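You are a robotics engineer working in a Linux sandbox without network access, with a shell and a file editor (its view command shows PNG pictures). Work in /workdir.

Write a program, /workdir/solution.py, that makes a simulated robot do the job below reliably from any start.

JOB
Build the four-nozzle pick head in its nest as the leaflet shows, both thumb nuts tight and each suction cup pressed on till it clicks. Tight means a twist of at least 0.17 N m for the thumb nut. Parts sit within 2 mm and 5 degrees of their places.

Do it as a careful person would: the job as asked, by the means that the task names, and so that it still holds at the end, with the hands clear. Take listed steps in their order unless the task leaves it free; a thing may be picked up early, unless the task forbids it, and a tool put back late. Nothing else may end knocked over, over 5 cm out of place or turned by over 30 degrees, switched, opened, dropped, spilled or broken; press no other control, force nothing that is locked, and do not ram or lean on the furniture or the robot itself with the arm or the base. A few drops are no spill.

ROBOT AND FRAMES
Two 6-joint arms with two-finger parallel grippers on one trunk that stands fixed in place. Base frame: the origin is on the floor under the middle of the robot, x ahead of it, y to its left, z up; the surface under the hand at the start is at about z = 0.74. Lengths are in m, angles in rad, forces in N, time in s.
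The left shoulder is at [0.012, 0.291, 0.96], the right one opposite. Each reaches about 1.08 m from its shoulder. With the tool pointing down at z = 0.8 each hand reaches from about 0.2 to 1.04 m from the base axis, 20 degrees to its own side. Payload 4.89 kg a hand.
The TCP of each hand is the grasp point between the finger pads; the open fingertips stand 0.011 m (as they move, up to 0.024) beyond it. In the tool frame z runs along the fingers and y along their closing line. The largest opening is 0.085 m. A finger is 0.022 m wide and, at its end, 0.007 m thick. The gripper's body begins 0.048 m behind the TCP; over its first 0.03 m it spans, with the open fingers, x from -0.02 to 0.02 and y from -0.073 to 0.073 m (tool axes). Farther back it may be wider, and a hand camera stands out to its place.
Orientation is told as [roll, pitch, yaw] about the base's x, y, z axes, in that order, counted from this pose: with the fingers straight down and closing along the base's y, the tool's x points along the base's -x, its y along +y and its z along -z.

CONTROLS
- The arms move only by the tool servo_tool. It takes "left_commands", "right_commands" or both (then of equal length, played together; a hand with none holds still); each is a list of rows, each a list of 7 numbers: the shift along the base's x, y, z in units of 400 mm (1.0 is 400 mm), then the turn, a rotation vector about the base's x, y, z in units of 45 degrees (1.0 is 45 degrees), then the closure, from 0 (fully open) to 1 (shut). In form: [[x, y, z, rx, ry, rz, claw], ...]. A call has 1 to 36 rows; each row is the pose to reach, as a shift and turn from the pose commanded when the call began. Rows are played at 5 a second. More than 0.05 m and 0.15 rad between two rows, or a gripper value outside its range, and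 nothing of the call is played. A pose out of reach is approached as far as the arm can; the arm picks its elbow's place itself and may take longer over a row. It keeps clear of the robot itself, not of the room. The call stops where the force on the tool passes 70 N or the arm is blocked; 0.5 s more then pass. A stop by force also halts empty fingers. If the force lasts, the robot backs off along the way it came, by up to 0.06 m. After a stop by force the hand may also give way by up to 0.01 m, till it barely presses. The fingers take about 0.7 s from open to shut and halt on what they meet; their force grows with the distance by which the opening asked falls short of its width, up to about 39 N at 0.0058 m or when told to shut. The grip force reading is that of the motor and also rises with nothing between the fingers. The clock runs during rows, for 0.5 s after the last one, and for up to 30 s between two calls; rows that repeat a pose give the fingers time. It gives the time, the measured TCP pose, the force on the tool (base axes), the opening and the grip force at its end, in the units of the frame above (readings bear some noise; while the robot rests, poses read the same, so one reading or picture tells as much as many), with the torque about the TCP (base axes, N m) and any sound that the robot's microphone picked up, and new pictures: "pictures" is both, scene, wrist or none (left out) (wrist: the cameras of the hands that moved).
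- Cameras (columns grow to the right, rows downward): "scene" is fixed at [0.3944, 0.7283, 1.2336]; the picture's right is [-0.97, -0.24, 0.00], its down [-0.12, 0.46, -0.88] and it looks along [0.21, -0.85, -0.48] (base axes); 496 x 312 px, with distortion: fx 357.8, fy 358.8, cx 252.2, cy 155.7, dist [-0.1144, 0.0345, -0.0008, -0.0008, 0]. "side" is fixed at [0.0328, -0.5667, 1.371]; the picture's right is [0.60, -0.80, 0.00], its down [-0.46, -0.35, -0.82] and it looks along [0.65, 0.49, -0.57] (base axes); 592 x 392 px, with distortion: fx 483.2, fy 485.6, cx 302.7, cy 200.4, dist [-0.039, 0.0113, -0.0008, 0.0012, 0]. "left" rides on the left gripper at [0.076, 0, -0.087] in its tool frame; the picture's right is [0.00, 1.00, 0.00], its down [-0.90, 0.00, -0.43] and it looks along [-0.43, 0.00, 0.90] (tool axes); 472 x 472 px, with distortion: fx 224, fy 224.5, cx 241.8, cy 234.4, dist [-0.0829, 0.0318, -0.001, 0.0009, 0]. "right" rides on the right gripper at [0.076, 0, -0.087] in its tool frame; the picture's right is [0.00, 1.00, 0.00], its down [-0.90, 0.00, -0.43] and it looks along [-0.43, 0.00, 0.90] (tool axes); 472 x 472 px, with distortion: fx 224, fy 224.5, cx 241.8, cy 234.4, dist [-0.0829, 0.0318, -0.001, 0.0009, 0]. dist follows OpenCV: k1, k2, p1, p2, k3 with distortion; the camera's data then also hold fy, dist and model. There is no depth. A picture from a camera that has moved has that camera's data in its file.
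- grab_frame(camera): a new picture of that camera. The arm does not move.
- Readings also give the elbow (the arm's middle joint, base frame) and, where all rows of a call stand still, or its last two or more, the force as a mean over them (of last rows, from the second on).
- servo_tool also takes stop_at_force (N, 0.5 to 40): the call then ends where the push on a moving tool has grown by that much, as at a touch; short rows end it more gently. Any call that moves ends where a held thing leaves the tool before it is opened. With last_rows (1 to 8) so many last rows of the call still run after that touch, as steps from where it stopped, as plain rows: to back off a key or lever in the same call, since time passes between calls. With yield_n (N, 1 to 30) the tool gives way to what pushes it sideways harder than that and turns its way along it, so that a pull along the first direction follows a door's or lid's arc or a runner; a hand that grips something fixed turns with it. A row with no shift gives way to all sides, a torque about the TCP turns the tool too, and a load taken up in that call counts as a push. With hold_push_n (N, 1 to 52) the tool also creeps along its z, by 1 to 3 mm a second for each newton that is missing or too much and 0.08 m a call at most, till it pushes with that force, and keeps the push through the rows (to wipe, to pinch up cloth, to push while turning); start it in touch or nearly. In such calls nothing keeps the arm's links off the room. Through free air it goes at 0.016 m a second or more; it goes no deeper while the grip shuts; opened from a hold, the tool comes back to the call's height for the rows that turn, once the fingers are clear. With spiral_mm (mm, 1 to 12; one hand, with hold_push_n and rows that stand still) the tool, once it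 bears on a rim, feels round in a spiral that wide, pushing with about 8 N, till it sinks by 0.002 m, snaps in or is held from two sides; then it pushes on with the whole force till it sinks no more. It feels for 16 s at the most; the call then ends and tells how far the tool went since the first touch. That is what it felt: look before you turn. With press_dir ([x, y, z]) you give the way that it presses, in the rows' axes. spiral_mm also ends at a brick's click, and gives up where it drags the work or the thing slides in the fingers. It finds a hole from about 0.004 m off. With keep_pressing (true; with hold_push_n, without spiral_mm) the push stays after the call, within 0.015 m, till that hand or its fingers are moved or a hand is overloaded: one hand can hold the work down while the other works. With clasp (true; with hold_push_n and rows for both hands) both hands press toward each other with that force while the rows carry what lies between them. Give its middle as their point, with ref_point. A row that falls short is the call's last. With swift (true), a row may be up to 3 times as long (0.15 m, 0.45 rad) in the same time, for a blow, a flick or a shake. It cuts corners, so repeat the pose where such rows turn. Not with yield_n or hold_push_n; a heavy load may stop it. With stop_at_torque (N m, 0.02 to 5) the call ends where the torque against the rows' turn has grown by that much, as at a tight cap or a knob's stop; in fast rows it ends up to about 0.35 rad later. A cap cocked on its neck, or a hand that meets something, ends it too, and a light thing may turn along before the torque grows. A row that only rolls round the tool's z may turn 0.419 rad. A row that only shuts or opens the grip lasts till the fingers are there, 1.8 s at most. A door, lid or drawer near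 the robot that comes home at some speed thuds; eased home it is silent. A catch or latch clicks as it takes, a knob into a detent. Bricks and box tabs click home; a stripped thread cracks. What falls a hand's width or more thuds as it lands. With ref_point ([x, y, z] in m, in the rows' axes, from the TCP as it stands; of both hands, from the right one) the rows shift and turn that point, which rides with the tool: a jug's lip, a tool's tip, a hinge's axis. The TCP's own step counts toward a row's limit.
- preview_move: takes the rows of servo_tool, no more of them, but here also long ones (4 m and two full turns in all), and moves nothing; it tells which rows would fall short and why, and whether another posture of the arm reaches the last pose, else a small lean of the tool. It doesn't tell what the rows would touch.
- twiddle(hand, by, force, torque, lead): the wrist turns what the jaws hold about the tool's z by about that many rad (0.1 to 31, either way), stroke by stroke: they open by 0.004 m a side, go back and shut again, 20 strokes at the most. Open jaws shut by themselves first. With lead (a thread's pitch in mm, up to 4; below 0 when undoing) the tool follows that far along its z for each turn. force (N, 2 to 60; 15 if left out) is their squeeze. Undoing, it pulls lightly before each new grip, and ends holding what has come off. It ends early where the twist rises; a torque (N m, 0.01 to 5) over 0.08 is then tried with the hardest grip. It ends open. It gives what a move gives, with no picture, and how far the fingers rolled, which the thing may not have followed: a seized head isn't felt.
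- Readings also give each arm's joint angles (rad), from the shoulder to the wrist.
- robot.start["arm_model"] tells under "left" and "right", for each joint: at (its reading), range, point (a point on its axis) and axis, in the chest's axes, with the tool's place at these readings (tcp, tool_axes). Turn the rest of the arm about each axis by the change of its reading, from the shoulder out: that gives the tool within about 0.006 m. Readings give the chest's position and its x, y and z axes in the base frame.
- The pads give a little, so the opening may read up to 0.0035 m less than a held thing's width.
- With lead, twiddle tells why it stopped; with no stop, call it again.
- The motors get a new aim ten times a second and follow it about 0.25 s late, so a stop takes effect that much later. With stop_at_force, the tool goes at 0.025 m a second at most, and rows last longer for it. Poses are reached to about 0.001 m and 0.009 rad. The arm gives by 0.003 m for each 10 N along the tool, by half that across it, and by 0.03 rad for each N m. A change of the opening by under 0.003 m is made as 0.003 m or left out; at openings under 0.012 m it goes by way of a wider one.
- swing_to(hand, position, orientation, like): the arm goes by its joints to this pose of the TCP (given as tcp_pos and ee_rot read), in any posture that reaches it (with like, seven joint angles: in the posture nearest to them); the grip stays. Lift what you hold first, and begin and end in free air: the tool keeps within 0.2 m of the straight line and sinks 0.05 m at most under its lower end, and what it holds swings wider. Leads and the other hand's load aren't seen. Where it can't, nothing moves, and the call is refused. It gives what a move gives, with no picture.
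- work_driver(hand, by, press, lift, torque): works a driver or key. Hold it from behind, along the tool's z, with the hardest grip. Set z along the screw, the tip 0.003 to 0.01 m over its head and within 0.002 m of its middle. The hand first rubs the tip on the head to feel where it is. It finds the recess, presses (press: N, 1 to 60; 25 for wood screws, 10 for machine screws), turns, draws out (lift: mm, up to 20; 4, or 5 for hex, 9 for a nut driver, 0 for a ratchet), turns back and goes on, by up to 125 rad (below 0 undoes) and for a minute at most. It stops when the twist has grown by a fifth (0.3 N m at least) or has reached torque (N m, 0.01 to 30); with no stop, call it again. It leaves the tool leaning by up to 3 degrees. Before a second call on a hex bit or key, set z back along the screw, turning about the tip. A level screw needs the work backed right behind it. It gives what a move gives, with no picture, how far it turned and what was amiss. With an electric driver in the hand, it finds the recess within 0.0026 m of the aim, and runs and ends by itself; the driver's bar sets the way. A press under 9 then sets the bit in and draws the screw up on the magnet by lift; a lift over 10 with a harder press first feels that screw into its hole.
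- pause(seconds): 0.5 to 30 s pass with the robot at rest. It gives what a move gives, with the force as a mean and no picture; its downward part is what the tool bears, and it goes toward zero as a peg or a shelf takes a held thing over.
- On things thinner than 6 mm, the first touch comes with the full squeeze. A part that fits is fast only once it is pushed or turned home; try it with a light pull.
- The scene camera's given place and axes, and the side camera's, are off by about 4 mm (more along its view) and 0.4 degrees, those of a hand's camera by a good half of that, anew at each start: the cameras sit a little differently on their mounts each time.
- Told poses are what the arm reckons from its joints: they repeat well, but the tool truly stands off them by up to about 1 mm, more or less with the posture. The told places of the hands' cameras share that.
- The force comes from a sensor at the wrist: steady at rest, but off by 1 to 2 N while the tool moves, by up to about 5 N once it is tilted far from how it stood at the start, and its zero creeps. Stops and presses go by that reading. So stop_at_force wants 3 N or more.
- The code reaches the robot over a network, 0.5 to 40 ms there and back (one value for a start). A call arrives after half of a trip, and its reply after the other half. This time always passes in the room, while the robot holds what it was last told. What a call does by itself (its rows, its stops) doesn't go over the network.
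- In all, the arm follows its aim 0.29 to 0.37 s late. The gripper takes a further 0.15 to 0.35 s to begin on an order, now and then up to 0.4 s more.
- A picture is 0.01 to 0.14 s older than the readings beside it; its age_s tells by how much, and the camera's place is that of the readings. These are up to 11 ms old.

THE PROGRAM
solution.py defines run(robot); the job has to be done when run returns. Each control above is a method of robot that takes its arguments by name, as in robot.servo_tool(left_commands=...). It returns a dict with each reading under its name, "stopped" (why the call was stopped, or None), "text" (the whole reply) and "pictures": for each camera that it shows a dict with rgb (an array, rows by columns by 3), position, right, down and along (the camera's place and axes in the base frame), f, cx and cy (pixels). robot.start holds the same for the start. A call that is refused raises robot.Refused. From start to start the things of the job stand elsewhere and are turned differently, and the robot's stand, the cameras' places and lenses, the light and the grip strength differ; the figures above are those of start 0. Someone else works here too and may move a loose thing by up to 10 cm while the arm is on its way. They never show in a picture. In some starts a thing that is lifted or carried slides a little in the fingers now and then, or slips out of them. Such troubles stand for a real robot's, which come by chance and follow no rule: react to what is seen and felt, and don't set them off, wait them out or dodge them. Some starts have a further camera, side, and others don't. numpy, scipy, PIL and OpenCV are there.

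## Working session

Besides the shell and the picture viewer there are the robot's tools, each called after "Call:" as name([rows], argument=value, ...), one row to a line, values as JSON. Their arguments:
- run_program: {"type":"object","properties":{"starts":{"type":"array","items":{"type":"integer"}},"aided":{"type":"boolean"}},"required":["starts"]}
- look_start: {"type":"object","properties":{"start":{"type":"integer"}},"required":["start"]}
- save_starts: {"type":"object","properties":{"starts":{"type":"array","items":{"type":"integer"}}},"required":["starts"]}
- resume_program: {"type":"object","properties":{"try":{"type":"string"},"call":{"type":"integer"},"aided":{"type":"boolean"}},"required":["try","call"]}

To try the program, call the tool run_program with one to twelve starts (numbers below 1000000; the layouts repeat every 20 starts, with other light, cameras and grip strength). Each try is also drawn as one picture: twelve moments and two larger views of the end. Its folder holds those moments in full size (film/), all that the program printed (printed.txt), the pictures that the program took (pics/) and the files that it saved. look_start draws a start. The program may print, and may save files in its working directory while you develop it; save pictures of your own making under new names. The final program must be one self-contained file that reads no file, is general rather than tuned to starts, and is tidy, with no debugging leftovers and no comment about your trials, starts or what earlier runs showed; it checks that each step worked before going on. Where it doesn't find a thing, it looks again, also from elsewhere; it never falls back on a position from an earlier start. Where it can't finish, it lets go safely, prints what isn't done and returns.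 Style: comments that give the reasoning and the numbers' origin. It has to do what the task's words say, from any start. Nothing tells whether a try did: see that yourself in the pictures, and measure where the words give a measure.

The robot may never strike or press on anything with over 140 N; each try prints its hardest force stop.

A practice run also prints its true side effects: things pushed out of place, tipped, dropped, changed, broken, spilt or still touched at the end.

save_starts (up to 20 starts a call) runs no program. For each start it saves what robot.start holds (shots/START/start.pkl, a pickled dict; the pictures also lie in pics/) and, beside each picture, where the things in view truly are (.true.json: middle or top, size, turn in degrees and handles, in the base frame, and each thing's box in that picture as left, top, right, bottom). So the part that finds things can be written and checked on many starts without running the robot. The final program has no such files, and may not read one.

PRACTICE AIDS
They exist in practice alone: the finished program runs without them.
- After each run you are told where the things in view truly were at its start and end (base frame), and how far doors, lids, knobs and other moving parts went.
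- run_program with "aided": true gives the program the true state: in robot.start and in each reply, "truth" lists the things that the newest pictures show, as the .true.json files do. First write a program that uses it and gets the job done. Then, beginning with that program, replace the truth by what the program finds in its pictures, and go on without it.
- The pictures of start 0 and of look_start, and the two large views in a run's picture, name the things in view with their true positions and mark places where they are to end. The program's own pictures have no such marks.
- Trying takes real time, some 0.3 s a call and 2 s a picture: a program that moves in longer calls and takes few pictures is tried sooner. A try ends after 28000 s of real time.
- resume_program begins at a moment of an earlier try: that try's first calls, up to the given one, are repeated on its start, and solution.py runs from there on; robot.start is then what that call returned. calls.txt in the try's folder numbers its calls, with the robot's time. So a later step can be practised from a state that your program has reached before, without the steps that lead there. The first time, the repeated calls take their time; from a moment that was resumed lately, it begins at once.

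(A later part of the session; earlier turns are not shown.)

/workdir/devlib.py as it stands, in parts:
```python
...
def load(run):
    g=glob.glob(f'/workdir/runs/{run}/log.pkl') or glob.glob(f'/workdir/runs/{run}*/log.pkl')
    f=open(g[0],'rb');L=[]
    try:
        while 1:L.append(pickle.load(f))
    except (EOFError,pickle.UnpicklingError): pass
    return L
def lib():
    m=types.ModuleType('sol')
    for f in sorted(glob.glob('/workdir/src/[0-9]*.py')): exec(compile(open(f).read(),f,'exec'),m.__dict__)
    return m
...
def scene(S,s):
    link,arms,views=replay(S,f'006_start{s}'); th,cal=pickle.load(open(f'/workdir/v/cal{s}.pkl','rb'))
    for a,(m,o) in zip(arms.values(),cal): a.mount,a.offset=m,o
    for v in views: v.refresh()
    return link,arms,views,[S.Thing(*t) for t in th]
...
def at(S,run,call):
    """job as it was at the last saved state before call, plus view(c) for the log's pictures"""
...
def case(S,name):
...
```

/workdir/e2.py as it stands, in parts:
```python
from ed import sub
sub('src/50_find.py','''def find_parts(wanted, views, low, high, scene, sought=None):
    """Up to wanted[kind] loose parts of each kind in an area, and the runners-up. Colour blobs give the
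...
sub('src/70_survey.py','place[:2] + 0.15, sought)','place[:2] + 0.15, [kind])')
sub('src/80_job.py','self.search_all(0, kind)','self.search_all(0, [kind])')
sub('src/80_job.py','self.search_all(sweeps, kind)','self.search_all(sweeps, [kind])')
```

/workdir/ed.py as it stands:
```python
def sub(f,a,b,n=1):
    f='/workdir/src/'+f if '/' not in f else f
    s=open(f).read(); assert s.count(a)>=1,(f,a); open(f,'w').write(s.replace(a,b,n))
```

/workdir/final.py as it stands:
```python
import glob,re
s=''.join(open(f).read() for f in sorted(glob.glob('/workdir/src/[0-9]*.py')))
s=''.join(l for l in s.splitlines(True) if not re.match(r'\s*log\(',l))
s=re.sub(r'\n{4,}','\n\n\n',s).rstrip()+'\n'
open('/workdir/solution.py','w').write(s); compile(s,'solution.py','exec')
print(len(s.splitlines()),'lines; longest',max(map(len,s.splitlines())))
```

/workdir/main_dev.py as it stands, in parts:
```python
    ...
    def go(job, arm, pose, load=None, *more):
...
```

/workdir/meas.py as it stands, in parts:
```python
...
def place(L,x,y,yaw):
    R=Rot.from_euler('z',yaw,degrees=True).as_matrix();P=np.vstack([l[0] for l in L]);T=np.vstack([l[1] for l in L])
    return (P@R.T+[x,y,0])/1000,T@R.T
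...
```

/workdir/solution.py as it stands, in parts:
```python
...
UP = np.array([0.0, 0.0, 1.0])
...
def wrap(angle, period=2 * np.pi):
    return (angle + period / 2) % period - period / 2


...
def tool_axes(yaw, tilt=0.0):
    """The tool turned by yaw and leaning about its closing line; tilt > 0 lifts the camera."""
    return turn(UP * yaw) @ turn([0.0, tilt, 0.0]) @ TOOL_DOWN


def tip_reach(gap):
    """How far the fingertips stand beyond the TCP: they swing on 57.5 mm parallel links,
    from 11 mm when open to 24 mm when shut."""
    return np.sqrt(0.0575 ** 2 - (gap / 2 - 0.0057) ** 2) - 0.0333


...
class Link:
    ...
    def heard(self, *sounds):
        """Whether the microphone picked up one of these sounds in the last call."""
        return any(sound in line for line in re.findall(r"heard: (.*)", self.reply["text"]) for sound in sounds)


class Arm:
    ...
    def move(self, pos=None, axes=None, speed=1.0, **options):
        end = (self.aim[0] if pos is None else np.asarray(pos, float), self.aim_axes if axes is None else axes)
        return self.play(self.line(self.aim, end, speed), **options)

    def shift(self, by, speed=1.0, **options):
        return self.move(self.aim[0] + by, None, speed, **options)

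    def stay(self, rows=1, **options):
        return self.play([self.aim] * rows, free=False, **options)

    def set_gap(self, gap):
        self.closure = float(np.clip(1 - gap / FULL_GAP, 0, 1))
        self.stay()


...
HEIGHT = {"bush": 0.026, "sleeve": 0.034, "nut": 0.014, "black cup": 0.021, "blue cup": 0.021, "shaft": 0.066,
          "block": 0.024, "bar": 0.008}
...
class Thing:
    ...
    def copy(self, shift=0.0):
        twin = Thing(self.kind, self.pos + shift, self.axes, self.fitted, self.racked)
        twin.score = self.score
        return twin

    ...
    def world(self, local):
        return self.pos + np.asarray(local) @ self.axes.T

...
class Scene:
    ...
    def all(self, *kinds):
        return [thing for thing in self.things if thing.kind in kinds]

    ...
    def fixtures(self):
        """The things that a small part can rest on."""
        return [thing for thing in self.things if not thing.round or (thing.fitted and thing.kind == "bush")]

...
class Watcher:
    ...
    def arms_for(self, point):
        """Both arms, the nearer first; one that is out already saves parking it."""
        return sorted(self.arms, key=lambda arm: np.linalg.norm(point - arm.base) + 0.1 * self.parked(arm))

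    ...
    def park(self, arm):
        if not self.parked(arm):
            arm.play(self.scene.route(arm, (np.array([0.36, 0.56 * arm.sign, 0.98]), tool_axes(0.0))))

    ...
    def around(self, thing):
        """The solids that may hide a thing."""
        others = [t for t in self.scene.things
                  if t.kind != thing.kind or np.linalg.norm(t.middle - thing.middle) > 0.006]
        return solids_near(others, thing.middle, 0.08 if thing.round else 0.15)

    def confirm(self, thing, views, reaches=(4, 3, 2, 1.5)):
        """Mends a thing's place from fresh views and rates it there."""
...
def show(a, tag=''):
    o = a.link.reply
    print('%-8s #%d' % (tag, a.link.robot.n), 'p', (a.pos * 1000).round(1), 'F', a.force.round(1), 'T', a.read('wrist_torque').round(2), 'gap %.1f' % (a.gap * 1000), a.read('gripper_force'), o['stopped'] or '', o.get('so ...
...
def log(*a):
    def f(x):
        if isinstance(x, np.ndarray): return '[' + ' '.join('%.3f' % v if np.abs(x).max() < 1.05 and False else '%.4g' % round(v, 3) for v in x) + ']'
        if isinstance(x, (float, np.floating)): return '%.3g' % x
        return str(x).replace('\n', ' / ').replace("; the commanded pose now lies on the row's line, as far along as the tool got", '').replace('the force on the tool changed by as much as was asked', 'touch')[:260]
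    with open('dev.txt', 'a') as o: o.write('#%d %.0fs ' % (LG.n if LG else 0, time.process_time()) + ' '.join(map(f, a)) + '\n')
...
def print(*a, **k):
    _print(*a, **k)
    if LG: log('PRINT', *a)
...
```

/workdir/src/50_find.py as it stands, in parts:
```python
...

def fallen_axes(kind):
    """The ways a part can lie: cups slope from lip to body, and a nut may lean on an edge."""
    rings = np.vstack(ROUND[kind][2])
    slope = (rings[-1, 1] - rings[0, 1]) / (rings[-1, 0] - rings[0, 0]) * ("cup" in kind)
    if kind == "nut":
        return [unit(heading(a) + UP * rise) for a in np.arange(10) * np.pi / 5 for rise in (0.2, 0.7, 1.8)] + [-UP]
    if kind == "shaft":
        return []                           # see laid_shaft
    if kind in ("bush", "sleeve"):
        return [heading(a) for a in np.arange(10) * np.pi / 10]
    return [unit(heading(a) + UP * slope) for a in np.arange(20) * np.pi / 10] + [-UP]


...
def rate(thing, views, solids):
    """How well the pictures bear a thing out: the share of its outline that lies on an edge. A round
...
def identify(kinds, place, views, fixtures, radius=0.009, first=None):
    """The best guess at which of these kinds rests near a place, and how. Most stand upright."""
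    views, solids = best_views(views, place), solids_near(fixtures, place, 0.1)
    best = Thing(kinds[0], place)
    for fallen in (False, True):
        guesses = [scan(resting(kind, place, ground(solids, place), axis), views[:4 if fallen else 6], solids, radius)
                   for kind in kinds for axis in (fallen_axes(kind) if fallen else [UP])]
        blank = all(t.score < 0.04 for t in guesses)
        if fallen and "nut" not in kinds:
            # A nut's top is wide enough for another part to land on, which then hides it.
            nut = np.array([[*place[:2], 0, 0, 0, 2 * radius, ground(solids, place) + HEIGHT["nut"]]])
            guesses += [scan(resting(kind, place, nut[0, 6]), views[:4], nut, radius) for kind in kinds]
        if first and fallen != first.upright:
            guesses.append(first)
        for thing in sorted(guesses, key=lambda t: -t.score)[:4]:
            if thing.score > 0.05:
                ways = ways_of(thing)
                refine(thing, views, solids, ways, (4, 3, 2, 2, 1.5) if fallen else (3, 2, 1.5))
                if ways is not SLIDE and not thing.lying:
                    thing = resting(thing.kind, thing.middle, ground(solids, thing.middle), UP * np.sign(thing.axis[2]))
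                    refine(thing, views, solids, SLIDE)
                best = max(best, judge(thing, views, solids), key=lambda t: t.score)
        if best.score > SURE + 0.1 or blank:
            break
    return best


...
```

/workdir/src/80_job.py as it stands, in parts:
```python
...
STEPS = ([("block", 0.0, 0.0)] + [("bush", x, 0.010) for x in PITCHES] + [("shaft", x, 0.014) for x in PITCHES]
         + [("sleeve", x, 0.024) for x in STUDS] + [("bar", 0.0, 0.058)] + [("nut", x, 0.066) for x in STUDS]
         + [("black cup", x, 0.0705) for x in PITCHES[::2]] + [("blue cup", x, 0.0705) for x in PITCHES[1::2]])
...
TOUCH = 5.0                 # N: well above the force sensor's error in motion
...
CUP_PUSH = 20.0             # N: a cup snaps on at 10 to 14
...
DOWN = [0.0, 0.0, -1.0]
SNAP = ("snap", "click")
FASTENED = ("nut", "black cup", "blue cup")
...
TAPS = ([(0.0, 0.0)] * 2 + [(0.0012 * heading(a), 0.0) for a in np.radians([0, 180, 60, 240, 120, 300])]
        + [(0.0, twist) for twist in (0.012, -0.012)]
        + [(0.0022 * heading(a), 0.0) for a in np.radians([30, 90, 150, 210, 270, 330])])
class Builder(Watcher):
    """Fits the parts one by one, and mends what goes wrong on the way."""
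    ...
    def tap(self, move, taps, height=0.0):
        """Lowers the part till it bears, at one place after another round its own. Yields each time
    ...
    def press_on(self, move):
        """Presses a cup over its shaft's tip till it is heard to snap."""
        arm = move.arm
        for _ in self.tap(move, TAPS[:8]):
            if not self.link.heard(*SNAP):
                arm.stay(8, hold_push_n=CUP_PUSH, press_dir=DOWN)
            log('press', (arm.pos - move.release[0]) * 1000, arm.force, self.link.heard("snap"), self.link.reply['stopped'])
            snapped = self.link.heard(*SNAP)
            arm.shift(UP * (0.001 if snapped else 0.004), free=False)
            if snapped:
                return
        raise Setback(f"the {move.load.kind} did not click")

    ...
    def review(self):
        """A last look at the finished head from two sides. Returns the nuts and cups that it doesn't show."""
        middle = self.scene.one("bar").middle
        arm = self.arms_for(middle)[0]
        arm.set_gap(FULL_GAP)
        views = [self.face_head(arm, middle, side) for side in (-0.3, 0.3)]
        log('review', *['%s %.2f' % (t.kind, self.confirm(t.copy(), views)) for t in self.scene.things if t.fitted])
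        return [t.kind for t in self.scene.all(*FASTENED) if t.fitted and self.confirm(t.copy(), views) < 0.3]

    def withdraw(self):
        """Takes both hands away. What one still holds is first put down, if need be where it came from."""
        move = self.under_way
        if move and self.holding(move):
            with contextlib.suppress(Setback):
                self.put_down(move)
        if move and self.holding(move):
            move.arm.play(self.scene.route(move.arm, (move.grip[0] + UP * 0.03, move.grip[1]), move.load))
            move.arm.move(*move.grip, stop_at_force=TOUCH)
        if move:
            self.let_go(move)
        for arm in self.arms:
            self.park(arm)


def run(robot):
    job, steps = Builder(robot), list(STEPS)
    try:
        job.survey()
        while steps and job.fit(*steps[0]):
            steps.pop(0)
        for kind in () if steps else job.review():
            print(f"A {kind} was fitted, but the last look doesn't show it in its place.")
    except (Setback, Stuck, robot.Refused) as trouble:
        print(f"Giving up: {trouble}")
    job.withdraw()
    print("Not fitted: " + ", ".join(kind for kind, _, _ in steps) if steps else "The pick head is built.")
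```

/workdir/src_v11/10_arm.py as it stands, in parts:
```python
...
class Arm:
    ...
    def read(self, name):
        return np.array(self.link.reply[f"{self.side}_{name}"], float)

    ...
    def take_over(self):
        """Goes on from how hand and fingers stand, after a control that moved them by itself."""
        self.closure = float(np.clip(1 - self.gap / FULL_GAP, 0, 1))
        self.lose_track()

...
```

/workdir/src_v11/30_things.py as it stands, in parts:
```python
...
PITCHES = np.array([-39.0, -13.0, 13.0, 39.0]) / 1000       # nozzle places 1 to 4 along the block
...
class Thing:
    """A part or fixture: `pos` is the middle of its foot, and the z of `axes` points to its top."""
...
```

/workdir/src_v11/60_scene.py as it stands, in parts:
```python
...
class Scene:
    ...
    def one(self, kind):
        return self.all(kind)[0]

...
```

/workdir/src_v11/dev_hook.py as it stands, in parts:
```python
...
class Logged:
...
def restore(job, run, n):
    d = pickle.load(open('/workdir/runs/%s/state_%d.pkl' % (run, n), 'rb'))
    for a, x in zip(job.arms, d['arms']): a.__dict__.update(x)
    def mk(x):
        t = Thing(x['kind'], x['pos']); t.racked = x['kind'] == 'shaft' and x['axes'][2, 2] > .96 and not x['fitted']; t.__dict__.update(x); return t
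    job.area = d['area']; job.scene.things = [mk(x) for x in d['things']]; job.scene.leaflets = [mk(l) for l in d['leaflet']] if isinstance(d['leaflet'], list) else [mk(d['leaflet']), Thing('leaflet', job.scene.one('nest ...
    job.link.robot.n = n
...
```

```bash
cd /workdir && cat > e4.py <<'E'
from ed import sub
sub('src/80_job.py','''        for _ in self.tap(move, TAPS[:8]):
            if not self.link.heard(*SNAP):
                arm.stay(8, hold_push_n=CUP_PUSH, press_dir=DOWN)
''','''        for _ in self.tap(move, TAPS[:8]):
            # It can snap at the first touch, 4 mm short of its seat, so it is pressed in any case.
            snapped = self.link.heard(*SNAP)
            arm.stay(8, hold_push_n=CUP_PUSH, press_dir=DOWN)
''')
sub('src/80_job.py','''            snapped = self.link.heard(*SNAP)
            arm.shift(UP * (0.001 if snapped else 0.004), free=False)
''','''            snapped = snapped or self.link.heard(*SNAP)
            arm.shift(UP * (0.001 if snapped else 0.007), free=False)       # the arm gives 6 mm at this push
''')
sub('src/80_job.py','''        """A last look at the finished head from two sides. Returns the nuts and cups that it doesn't show."""
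''','''        """A last look at the finished head from two sides. Returns the nuts and cups that it doesn't show,
        or shows better 4 to 10 mm above their seats."""
''')
sub('src/80_job.py','''        log('review', *['%s %.2f' % (t.kind, self.confirm(t.copy(), views)) for t in self.scene.things if t.fitted])
        return [t.kind for t in self.scene.all(*FASTENED) if t.fitted and self.confirm(t.copy(), views) < 0.3]
''','''
        def best(part, rises):
            return max(rate(part.copy(UP * rise / 1000), views, self.around(part)) for rise in rises)
        log('review', *['%s %.2f/%.2f' % (t.kind, best(t, range(3)), best(t, range(4, 11))) for t in self.scene.all(*FASTENED) if t.fitted])
        return [t for t in self.scene.all(*FASTENED) if t.fitted and best(t, range(3)) < max(best(t, range(4, 11)), 0.3)]

    def press_home(self, cup):
        """Presses a cup that stands proud with the tips of the shut fingers."""
        arm = self.arms_for(cup.pos)[0]
        arm.set_gap(0.0)
        top = cup.world(UP * (HEIGHT[cup.kind] + tip_reach(0.0)))
        self.go(arm, (top + UP * 0.02, tool_axes(wrap(cup.yaw, np.pi))))
        if arm.move(top - UP * 0.002, stop_at_force=TOUCH):
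            arm.stay(8, hold_push_n=CUP_PUSH, press_dir=DOWN)
        log('press home', (arm.pos - top) * 1000, arm.force, self.link.heard(*SNAP))
        arm.shift(UP * 0.03)

    def finish(self):
        """Returns what isn't plainly seated in the end. Cups get a second push first."""
        amiss = self.review()
        cups = [t for t in amiss if "cup" in t.kind]
        for cup in cups:
            self.press_home(cup)
        return self.review() if cups else amiss
''')
sub('src/80_job.py','''    job, steps = Builder(robot), list(STEPS)
''','''    job, steps, amiss = Builder(robot), list(STEPS), None
''')
sub('src/80_job.py','''        for kind in () if steps else job.review():
            print(f"A {kind} was fitted, but the last look doesn't show it in its place.")
''','''        if not steps:
            amiss = job.finish()
''')
sub('src/80_job.py','''    print("Not fitted: " + ", ".join(kind for kind, _, _ in steps) if steps else "The pick head is built.")
''','''    if steps:
        print("Not fitted: " + ", ".join(kind for kind, _, _ in steps))
    elif amiss is None:
        print("All parts are fitted, but the last look at them could not be taken.")
    elif amiss:
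        print("Fitted, but not plainly seated at the last look: " + ", ".join(part.kind for part in amiss))
    else:
        print("The pick head is built.")
''')
sub('src/50_find.py','''def fallen_axes(kind):
    """The ways a part can lie: cups slope from lip to body, and a nut may lean on an edge."""
''','''def resting_axes(kind, fallen):
    """The ways a part can stand or lie: a nut on its head looks much as on its foot, and it may lean
    on an edge; cups slope from lip to body."""
    if not fallen:
        return [UP, -UP] if kind == "nut" else [UP]
''')
sub('src/50_find.py','''for rise in (0.2, 0.7, 1.8)] + [-UP]''','''for rise in (0.2, 0.7, 1.8)]''')
sub('src/50_find.py','''for axis in (fallen_axes(kind) if fallen else [UP])]''','''for axis in resting_axes(kind, fallen)]''')
E
python3 e4.py; grep -n fallen_axes src/*.py; python3 final.py; awk 'length>120' solution.py
cat > t86.py <<'E'
from devlib import *
S=lib(); run='034_start1317'
job,views,L=at(S,run,307); vs=views(307,317)
for n in job.scene.all('nut'): print(n.pos)
p=np.array(L[321][2]['left_tcp_pos']); p[2]=.754
t=S.identify(['nut'],p,vs,job.scene.fixtures()); print(t.pos,t.axis,t.score)
E
python3 t86.py; cat main_dev.py | tail -3; ls main*.py exp*.py 2>/dev/null
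```

```text
2119 lines; longest 121
        return [t for t in self.scene.all(*FASTENED) if t.fitted and best(t, range(3)) < max(best(t, range(4, 11)), 0.3)]
[ 0.85   -0.1285  0.74  ]
[ 0.7901 -0.0837  0.74  ]
[ 0.8163 -0.0686  0.7542] [ 0.  0. -1.] 0.9381986564004172
        sabotage({'block': 1, 'max': 2}, start); del STEPS[2:]; Builder.review = lambda job: []
    _run(Logged(robot))
    log('cpu %.0f' % time.process_time())
exp1.py
exp10.py
exp11.py
exp12.py
exp13.py
exp2.py
exp3.py
exp4.py
exp5.py
exp6.py
exp7.py
exp8.py
exp9.py
expc.py
main_dev.py
```

```bash
cd /workdir && cat > e5.py <<'E'
from ed import sub
sub('src/80_job.py','''        return [t for t in self.scene.all(*FASTENED) if t.fitted and best(t, range(3)) < max(best(t, range(4, 11)), 0.3)]
''','''        parts = [t for t in self.scene.all(*FASTENED) if t.fitted]
        return [t for t in parts if best(t, range(3)) < max(best(t, range(4, 11)), 0.3)]
''')
E
python3 e5.py; python3 final.py; cat exp13.py | head -20; sed -n '488,500p' runs/034_start2109/calls.txt | cut -c1-150
cat > exp14.py <<'E'
def run(robot):
    r = Logged(robot)
    if 'arm_model' not in r.start: r.start = dict(pickle.load(open('/workdir/runs/034_start2109/log.pkl','rb'))[2], **r.start)
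    job = Builder(r); restore(job, '034_start2109', 448)
    for a in job.arms: a.take_over()
    sc = job.scene; sc.things = [t for t in sc.things if t.fitted or t.kind != 'blue cup']
    nest = sc.one('nest'); sc.things.append(Thing('blue cup', sc.one('block').pos + nest.axes @ [PITCHES[3], 0, .0705], nest.axes, fitted=True))
    print([t.kind for t in job.finish()]); job.withdraw(); print(open('dev.txt').read())
E
./build.sh exp14.py
```

```text
2120 lines; longest 120
_g = groove_on_top; lied = []
def groove_on_top(b, v):
    r = _g(b, v); log('groove', b.axis, r, len(v))
    if b.lying and not lied:
        lied.append(1); return not r
    return r
def sabotage(chances, seed):
    rng = np.random.default_rng(seed); count = {}; real = Builder.go
    def go(job, arm, pose, load=None):
        if load is not None and rng.random() < chances.get(load.kind, 0) and count.get(load.kind, 0) < chances.get('max', 2):
            count[load.kind] = count.get(load.kind, 0) + 1
            job.park(job.arms[arm is job.arms[0]])
            poses = job.scene.route(arm, pose, load); k = rng.integers(2, len(poses) + 1)
            if rng.random() < 0.6: k = min(k, rng.integers(2, 9))
            arm.play(poses[:k]); arm.set_gap(arm.gap + 0.014); arm.stay(3)
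            log('SABOTAGE', load.kind, k, len(poses), arm.pos)
            arm.set_gap(0.0)
            if arm.gap > 0.004: log('still held', arm.gap)
            raise Setback('sabotage')
        return real(job, arm, pose, load)
488 1155.2 s servo_tool
489 1156.8 s servo_tool
490 1159.1 s servo_tool
491 1160.0 s servo_tool
492 1161.7 s servo_tool
493 1162.8 s servo_tool
494 1164.5 s servo_tool
495 1167.8 s servo_tool
496 1167.9 s grab_frame
497 1169.8 s servo_tool
498 1169.9 s grab_frame
499 1175.3 s servo_tool
```

Call:
resume_program(try="034_start2109", call=493)

```text
start 2109: the program ran to its end; ended at 1191 s after 16 calls; force stops 0; side effects: none; picture: runs/035_start2109/film.png
truly, at the start (base frame, m): manifold block middle [0.758, 0.034, 0.777], turned -89.0 degrees; guide bush middle [0.501, 0.052, 0.753], turned 84.0 degrees; nozzle shaft middle [0.715, 0.333, 0.777], turned -93.0 degrees; guide bush middle [0.514, 0.314, 0.753], turned 60.0 degrees; nozzle shaft middle [0.713, 0.291, 0.777], turned -93.0 degrees; guide bush middle [0.744, 0.259, 0.753], turned 127.0 degrees; nozzle shaft middle [0.711, 0.249, 0.777], turned -93.0 degrees; guide bush middle [0.564, 0.416, 0.753], turned -12.0 degrees; nozzle shaft middle [0.709, 0.207, 0.777], turned -93.0 degrees; spacer sleeve middle [0.69, -0.231, 0.757], turned -9.0 degrees; spacer sleeve middle [0.693, -0.047, 0.757], turned -22.0 degrees; keeper bar middle [0.44, 0.129, 0.744], turned 97.0 degrees; suction cup middle [0.769, -0.332, 0.751], turned -50.0 degrees; suction cup middle [0.667, 0.144, 0.751], turned 173.0 degrees; suction cup middle [0.479, -0.128, 0.751], turned -86.0 degrees; suction cup middle [0.516, 0.089, 0.751], turned -117.0 degrees
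truly, at the end (base frame, m): manifold block middle [0.605, 0.04, 0.787], turned -90.0 degrees; guide bush middle [0.605, 0.079, 0.773], turned 82.0 degrees; nozzle shaft middle [0.605, 0.053, 0.797], turned -97.0 degrees; guide bush middle [0.605, 0.027, 0.773], turned 60.0 degrees; nozzle shaft middle [0.606, 0.079, 0.797], turned -97.0 degrees; guide bush middle [0.605, 0.053, 0.773], turned 36.0 degrees; nozzle shaft middle [0.605, 0.027, 0.797], turned -135.0 degrees; guide bush middle [0.605, 0.001, 0.773], turned -10.0 degrees; nozzle shaft middle [0.605, 0.001, 0.797], turned -95.0 degrees; spacer sleeve middle [0.605, -0.036, 0.791], turned -9.0 degrees; spacer sleeve middle [0.605, 0.116, 0.791], turned -19.0 degrees; keeper bar middle [0.605, 0.04, 0.812], turned 90.0 degrees; suction cup middle [0.605, 0.027, 0.831], turned -48.0 degrees; suction cup middle [0.605, 0.053, 0.831], turned -171.0 degrees; suction cup middle [0.606, 0.079, 0.831], turned -85.0 degrees; suction cup middle [0.605, 0.001, 0.831], turned 16.0 degrees
[]
#453 3s review nut 0.91/0.27 nut 0.88/0.26 black cup 0.90/0.39 black cup 0.59/0.78 blue cup 0.61/0.27 blue cup 0.61/0.30
#457 4s press home [1.074 -0.594 0.022] [-3.6 -0.4 18.6] False
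#463 4s review nut 0.86/0.28 nut 0.85/0.23 black cup 0.80/0.36 black cup 0.78/0.35 blue cup 0.61/0.32 blue cup 0.57/0.25
#463 5s PRINT []
```

```bash
cd /workdir && cat > e6.py <<'E'
from ed import sub
sub('src/80_job.py','''    except (Setback, Stuck, robot.Refused) as trouble:
        print(f"Giving up: {trouble}")
''','''    except Exception as trouble:        # whatever it is, the hands still have to let go and withdraw
        print(f"Giving up: {trouble!r}")
''')
sub('src/80_job.py','''        for arm in self.arms:
            self.park(arm)


def run''','''        if self.scene.leaflets:         # before they are found, the hands are still high over the bench
            for arm in self.arms:
                self.park(arm)


def run''')
E
python3 e6.py; python3 final.py; rm -rf src_v12; cp -r src src_v12; cp solution.py sol_v12.py; grep -n -i -E 'log\(|trial|start[0-9 ]|run [0-9]|debug|truth|open\(|pickle' solution.py; sed -n '/^    def review/,$p' solution.py
```

```text
2121 lines; longest 120
115:        start = link.robot.start
339:        logs = np.log(cv2.GaussianBlur(self.rgb.astype(np.float32), (0, 0), 0.6) + 6)
341:        bench = (self.clear > 0) & (blue - red > 0.17) & (blue - red < 0.65) & (blue > 0.02) & (light > np.log(60))
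648:        step = np.linalg.solve(weighted.T @ rows + np.diag(spread ** -2.0), weighted.T @ misses - start / spread ** 2)
694:        start = np.concatenate([np.append(arm.mount, arm.offset) for arm in arms] + [np.zeros(3 * len(things))])
893:    trials = [refine(thing.copy(by * thing.axes[:, 0]), views, solids, FLAT) for by in np.arange(-7, 8) * 0.004]
894:    best = max(trials, key=lambda trial: rate(trial, views, solids))
1049:    trials, found = [], []
1052:        trials.append(([kind for kind in kinds if wanted[kind]], blobs_of(TINT[kinds[0]], mosaic, free, fixtures)))
1061:        trials.append((sought, busy_places(mosaic, beside(known))))
1062:    for kinds, places in trials:
1087:        trials = [(guess.copy(), FLAT, 0.0)]
1090:            trials += [(thing, FREE, 0.08) for thing in (dropped(rolled, guess.axes[:, 0], solids), rolled)]
1091:        for thing, ways, handicap in trials:
1461:            start = thing.middle + across * aside + way * behind + UP * (tip_reach(0) - 0.002)
1462:            poses = [(start + way * k * (length + slack), tool_axes(yaw)) for k in np.linspace(0, 1, 7)]
    def review(self):
        """A last look at the finished head from two sides. Returns the nuts and cups that it doesn't show,
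        or shows better 4 to 10 mm above their seats."""
        middle = self.scene.one("bar").middle
        arm = self.arms_for(middle)[0]
        arm.set_gap(FULL_GAP)
        views = [self.face_head(arm, middle, side) for side in (-0.3, 0.3)]

        def best(part, rises):
            return max(rate(part.copy(UP * rise / 1000), views, self.around(part)) for rise in rises)
        parts = [t for t in self.scene.all(*FASTENED) if t.fitted]
        return [t for t in parts if best(t, range(3)) < max(best(t, range(4, 11)), 0.3)]

    def press_home(self, cup):
        """Presses a cup that stands proud with the tips of the shut fingers."""
        arm = self.arms_for(cup.pos)[0]
        arm.set_gap(0.0)
        top = cup.world(UP * (HEIGHT[cup.kind] + tip_reach(0.0)))
        self.go(arm, (top + UP * 0.02, tool_axes(wrap(cup.yaw, np.pi))))
        if arm.move(top - UP * 0.002, stop_at_force=TOUCH):
            arm.stay(8, hold_push_n=CUP_PUSH, press_dir=DOWN)
        arm.shift(UP * 0.03)

    def finish(self):
        """Returns what isn't plainly seated in the end. Cups get a second push first."""
        amiss = self.review()
        cups = [t for t in amiss if "cup" in t.kind]
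        for cup in cups:
            self.press_home(cup)
        return self.review() if cups else amiss

    def withdraw(self):
        """Takes both hands away. What one still holds is first put down, if need be where it came from."""
        move = self.under_way
        if move and self.holding(move):
            with contextlib.suppress(Setback):
                self.put_down(move)
        if move and self.holding(move):
            move.arm.play(self.scene.route(move.arm, (move.grip[0] + UP * 0.03, move.grip[1]), move.load))
            move.arm.move(*move.grip, stop_at_force=TOUCH)
        if move:
            self.let_go(move)
        if self.scene.leaflets:         # before they are found, the hands are still high over the bench
            for arm in self.arms:
                self.park(arm)


def run(robot):
    job, steps, amiss = Builder(robot), list(STEPS), None
    try:
        job.survey()
        while steps and job.fit(*steps[0]):
            steps.pop(0)
        if not steps:
            amiss = job.finish()
    except Exception as trouble:        # whatever it is, the hands still have to let go and withdraw
        print(f"Giving up: {trouble!r}")
    job.withdraw()
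    if steps:
        print("Not fitted: " + ", ".join(kind for kind, _, _ in steps))
    elif amiss is None:
        print("All parts are fitted, but the last look at them could not be taken.")
    elif amiss:
        print("Fitted, but not plainly seated at the last look: " + ", ".join(part.kind for part in amiss))
    else:
        print("The pick head is built.")
```

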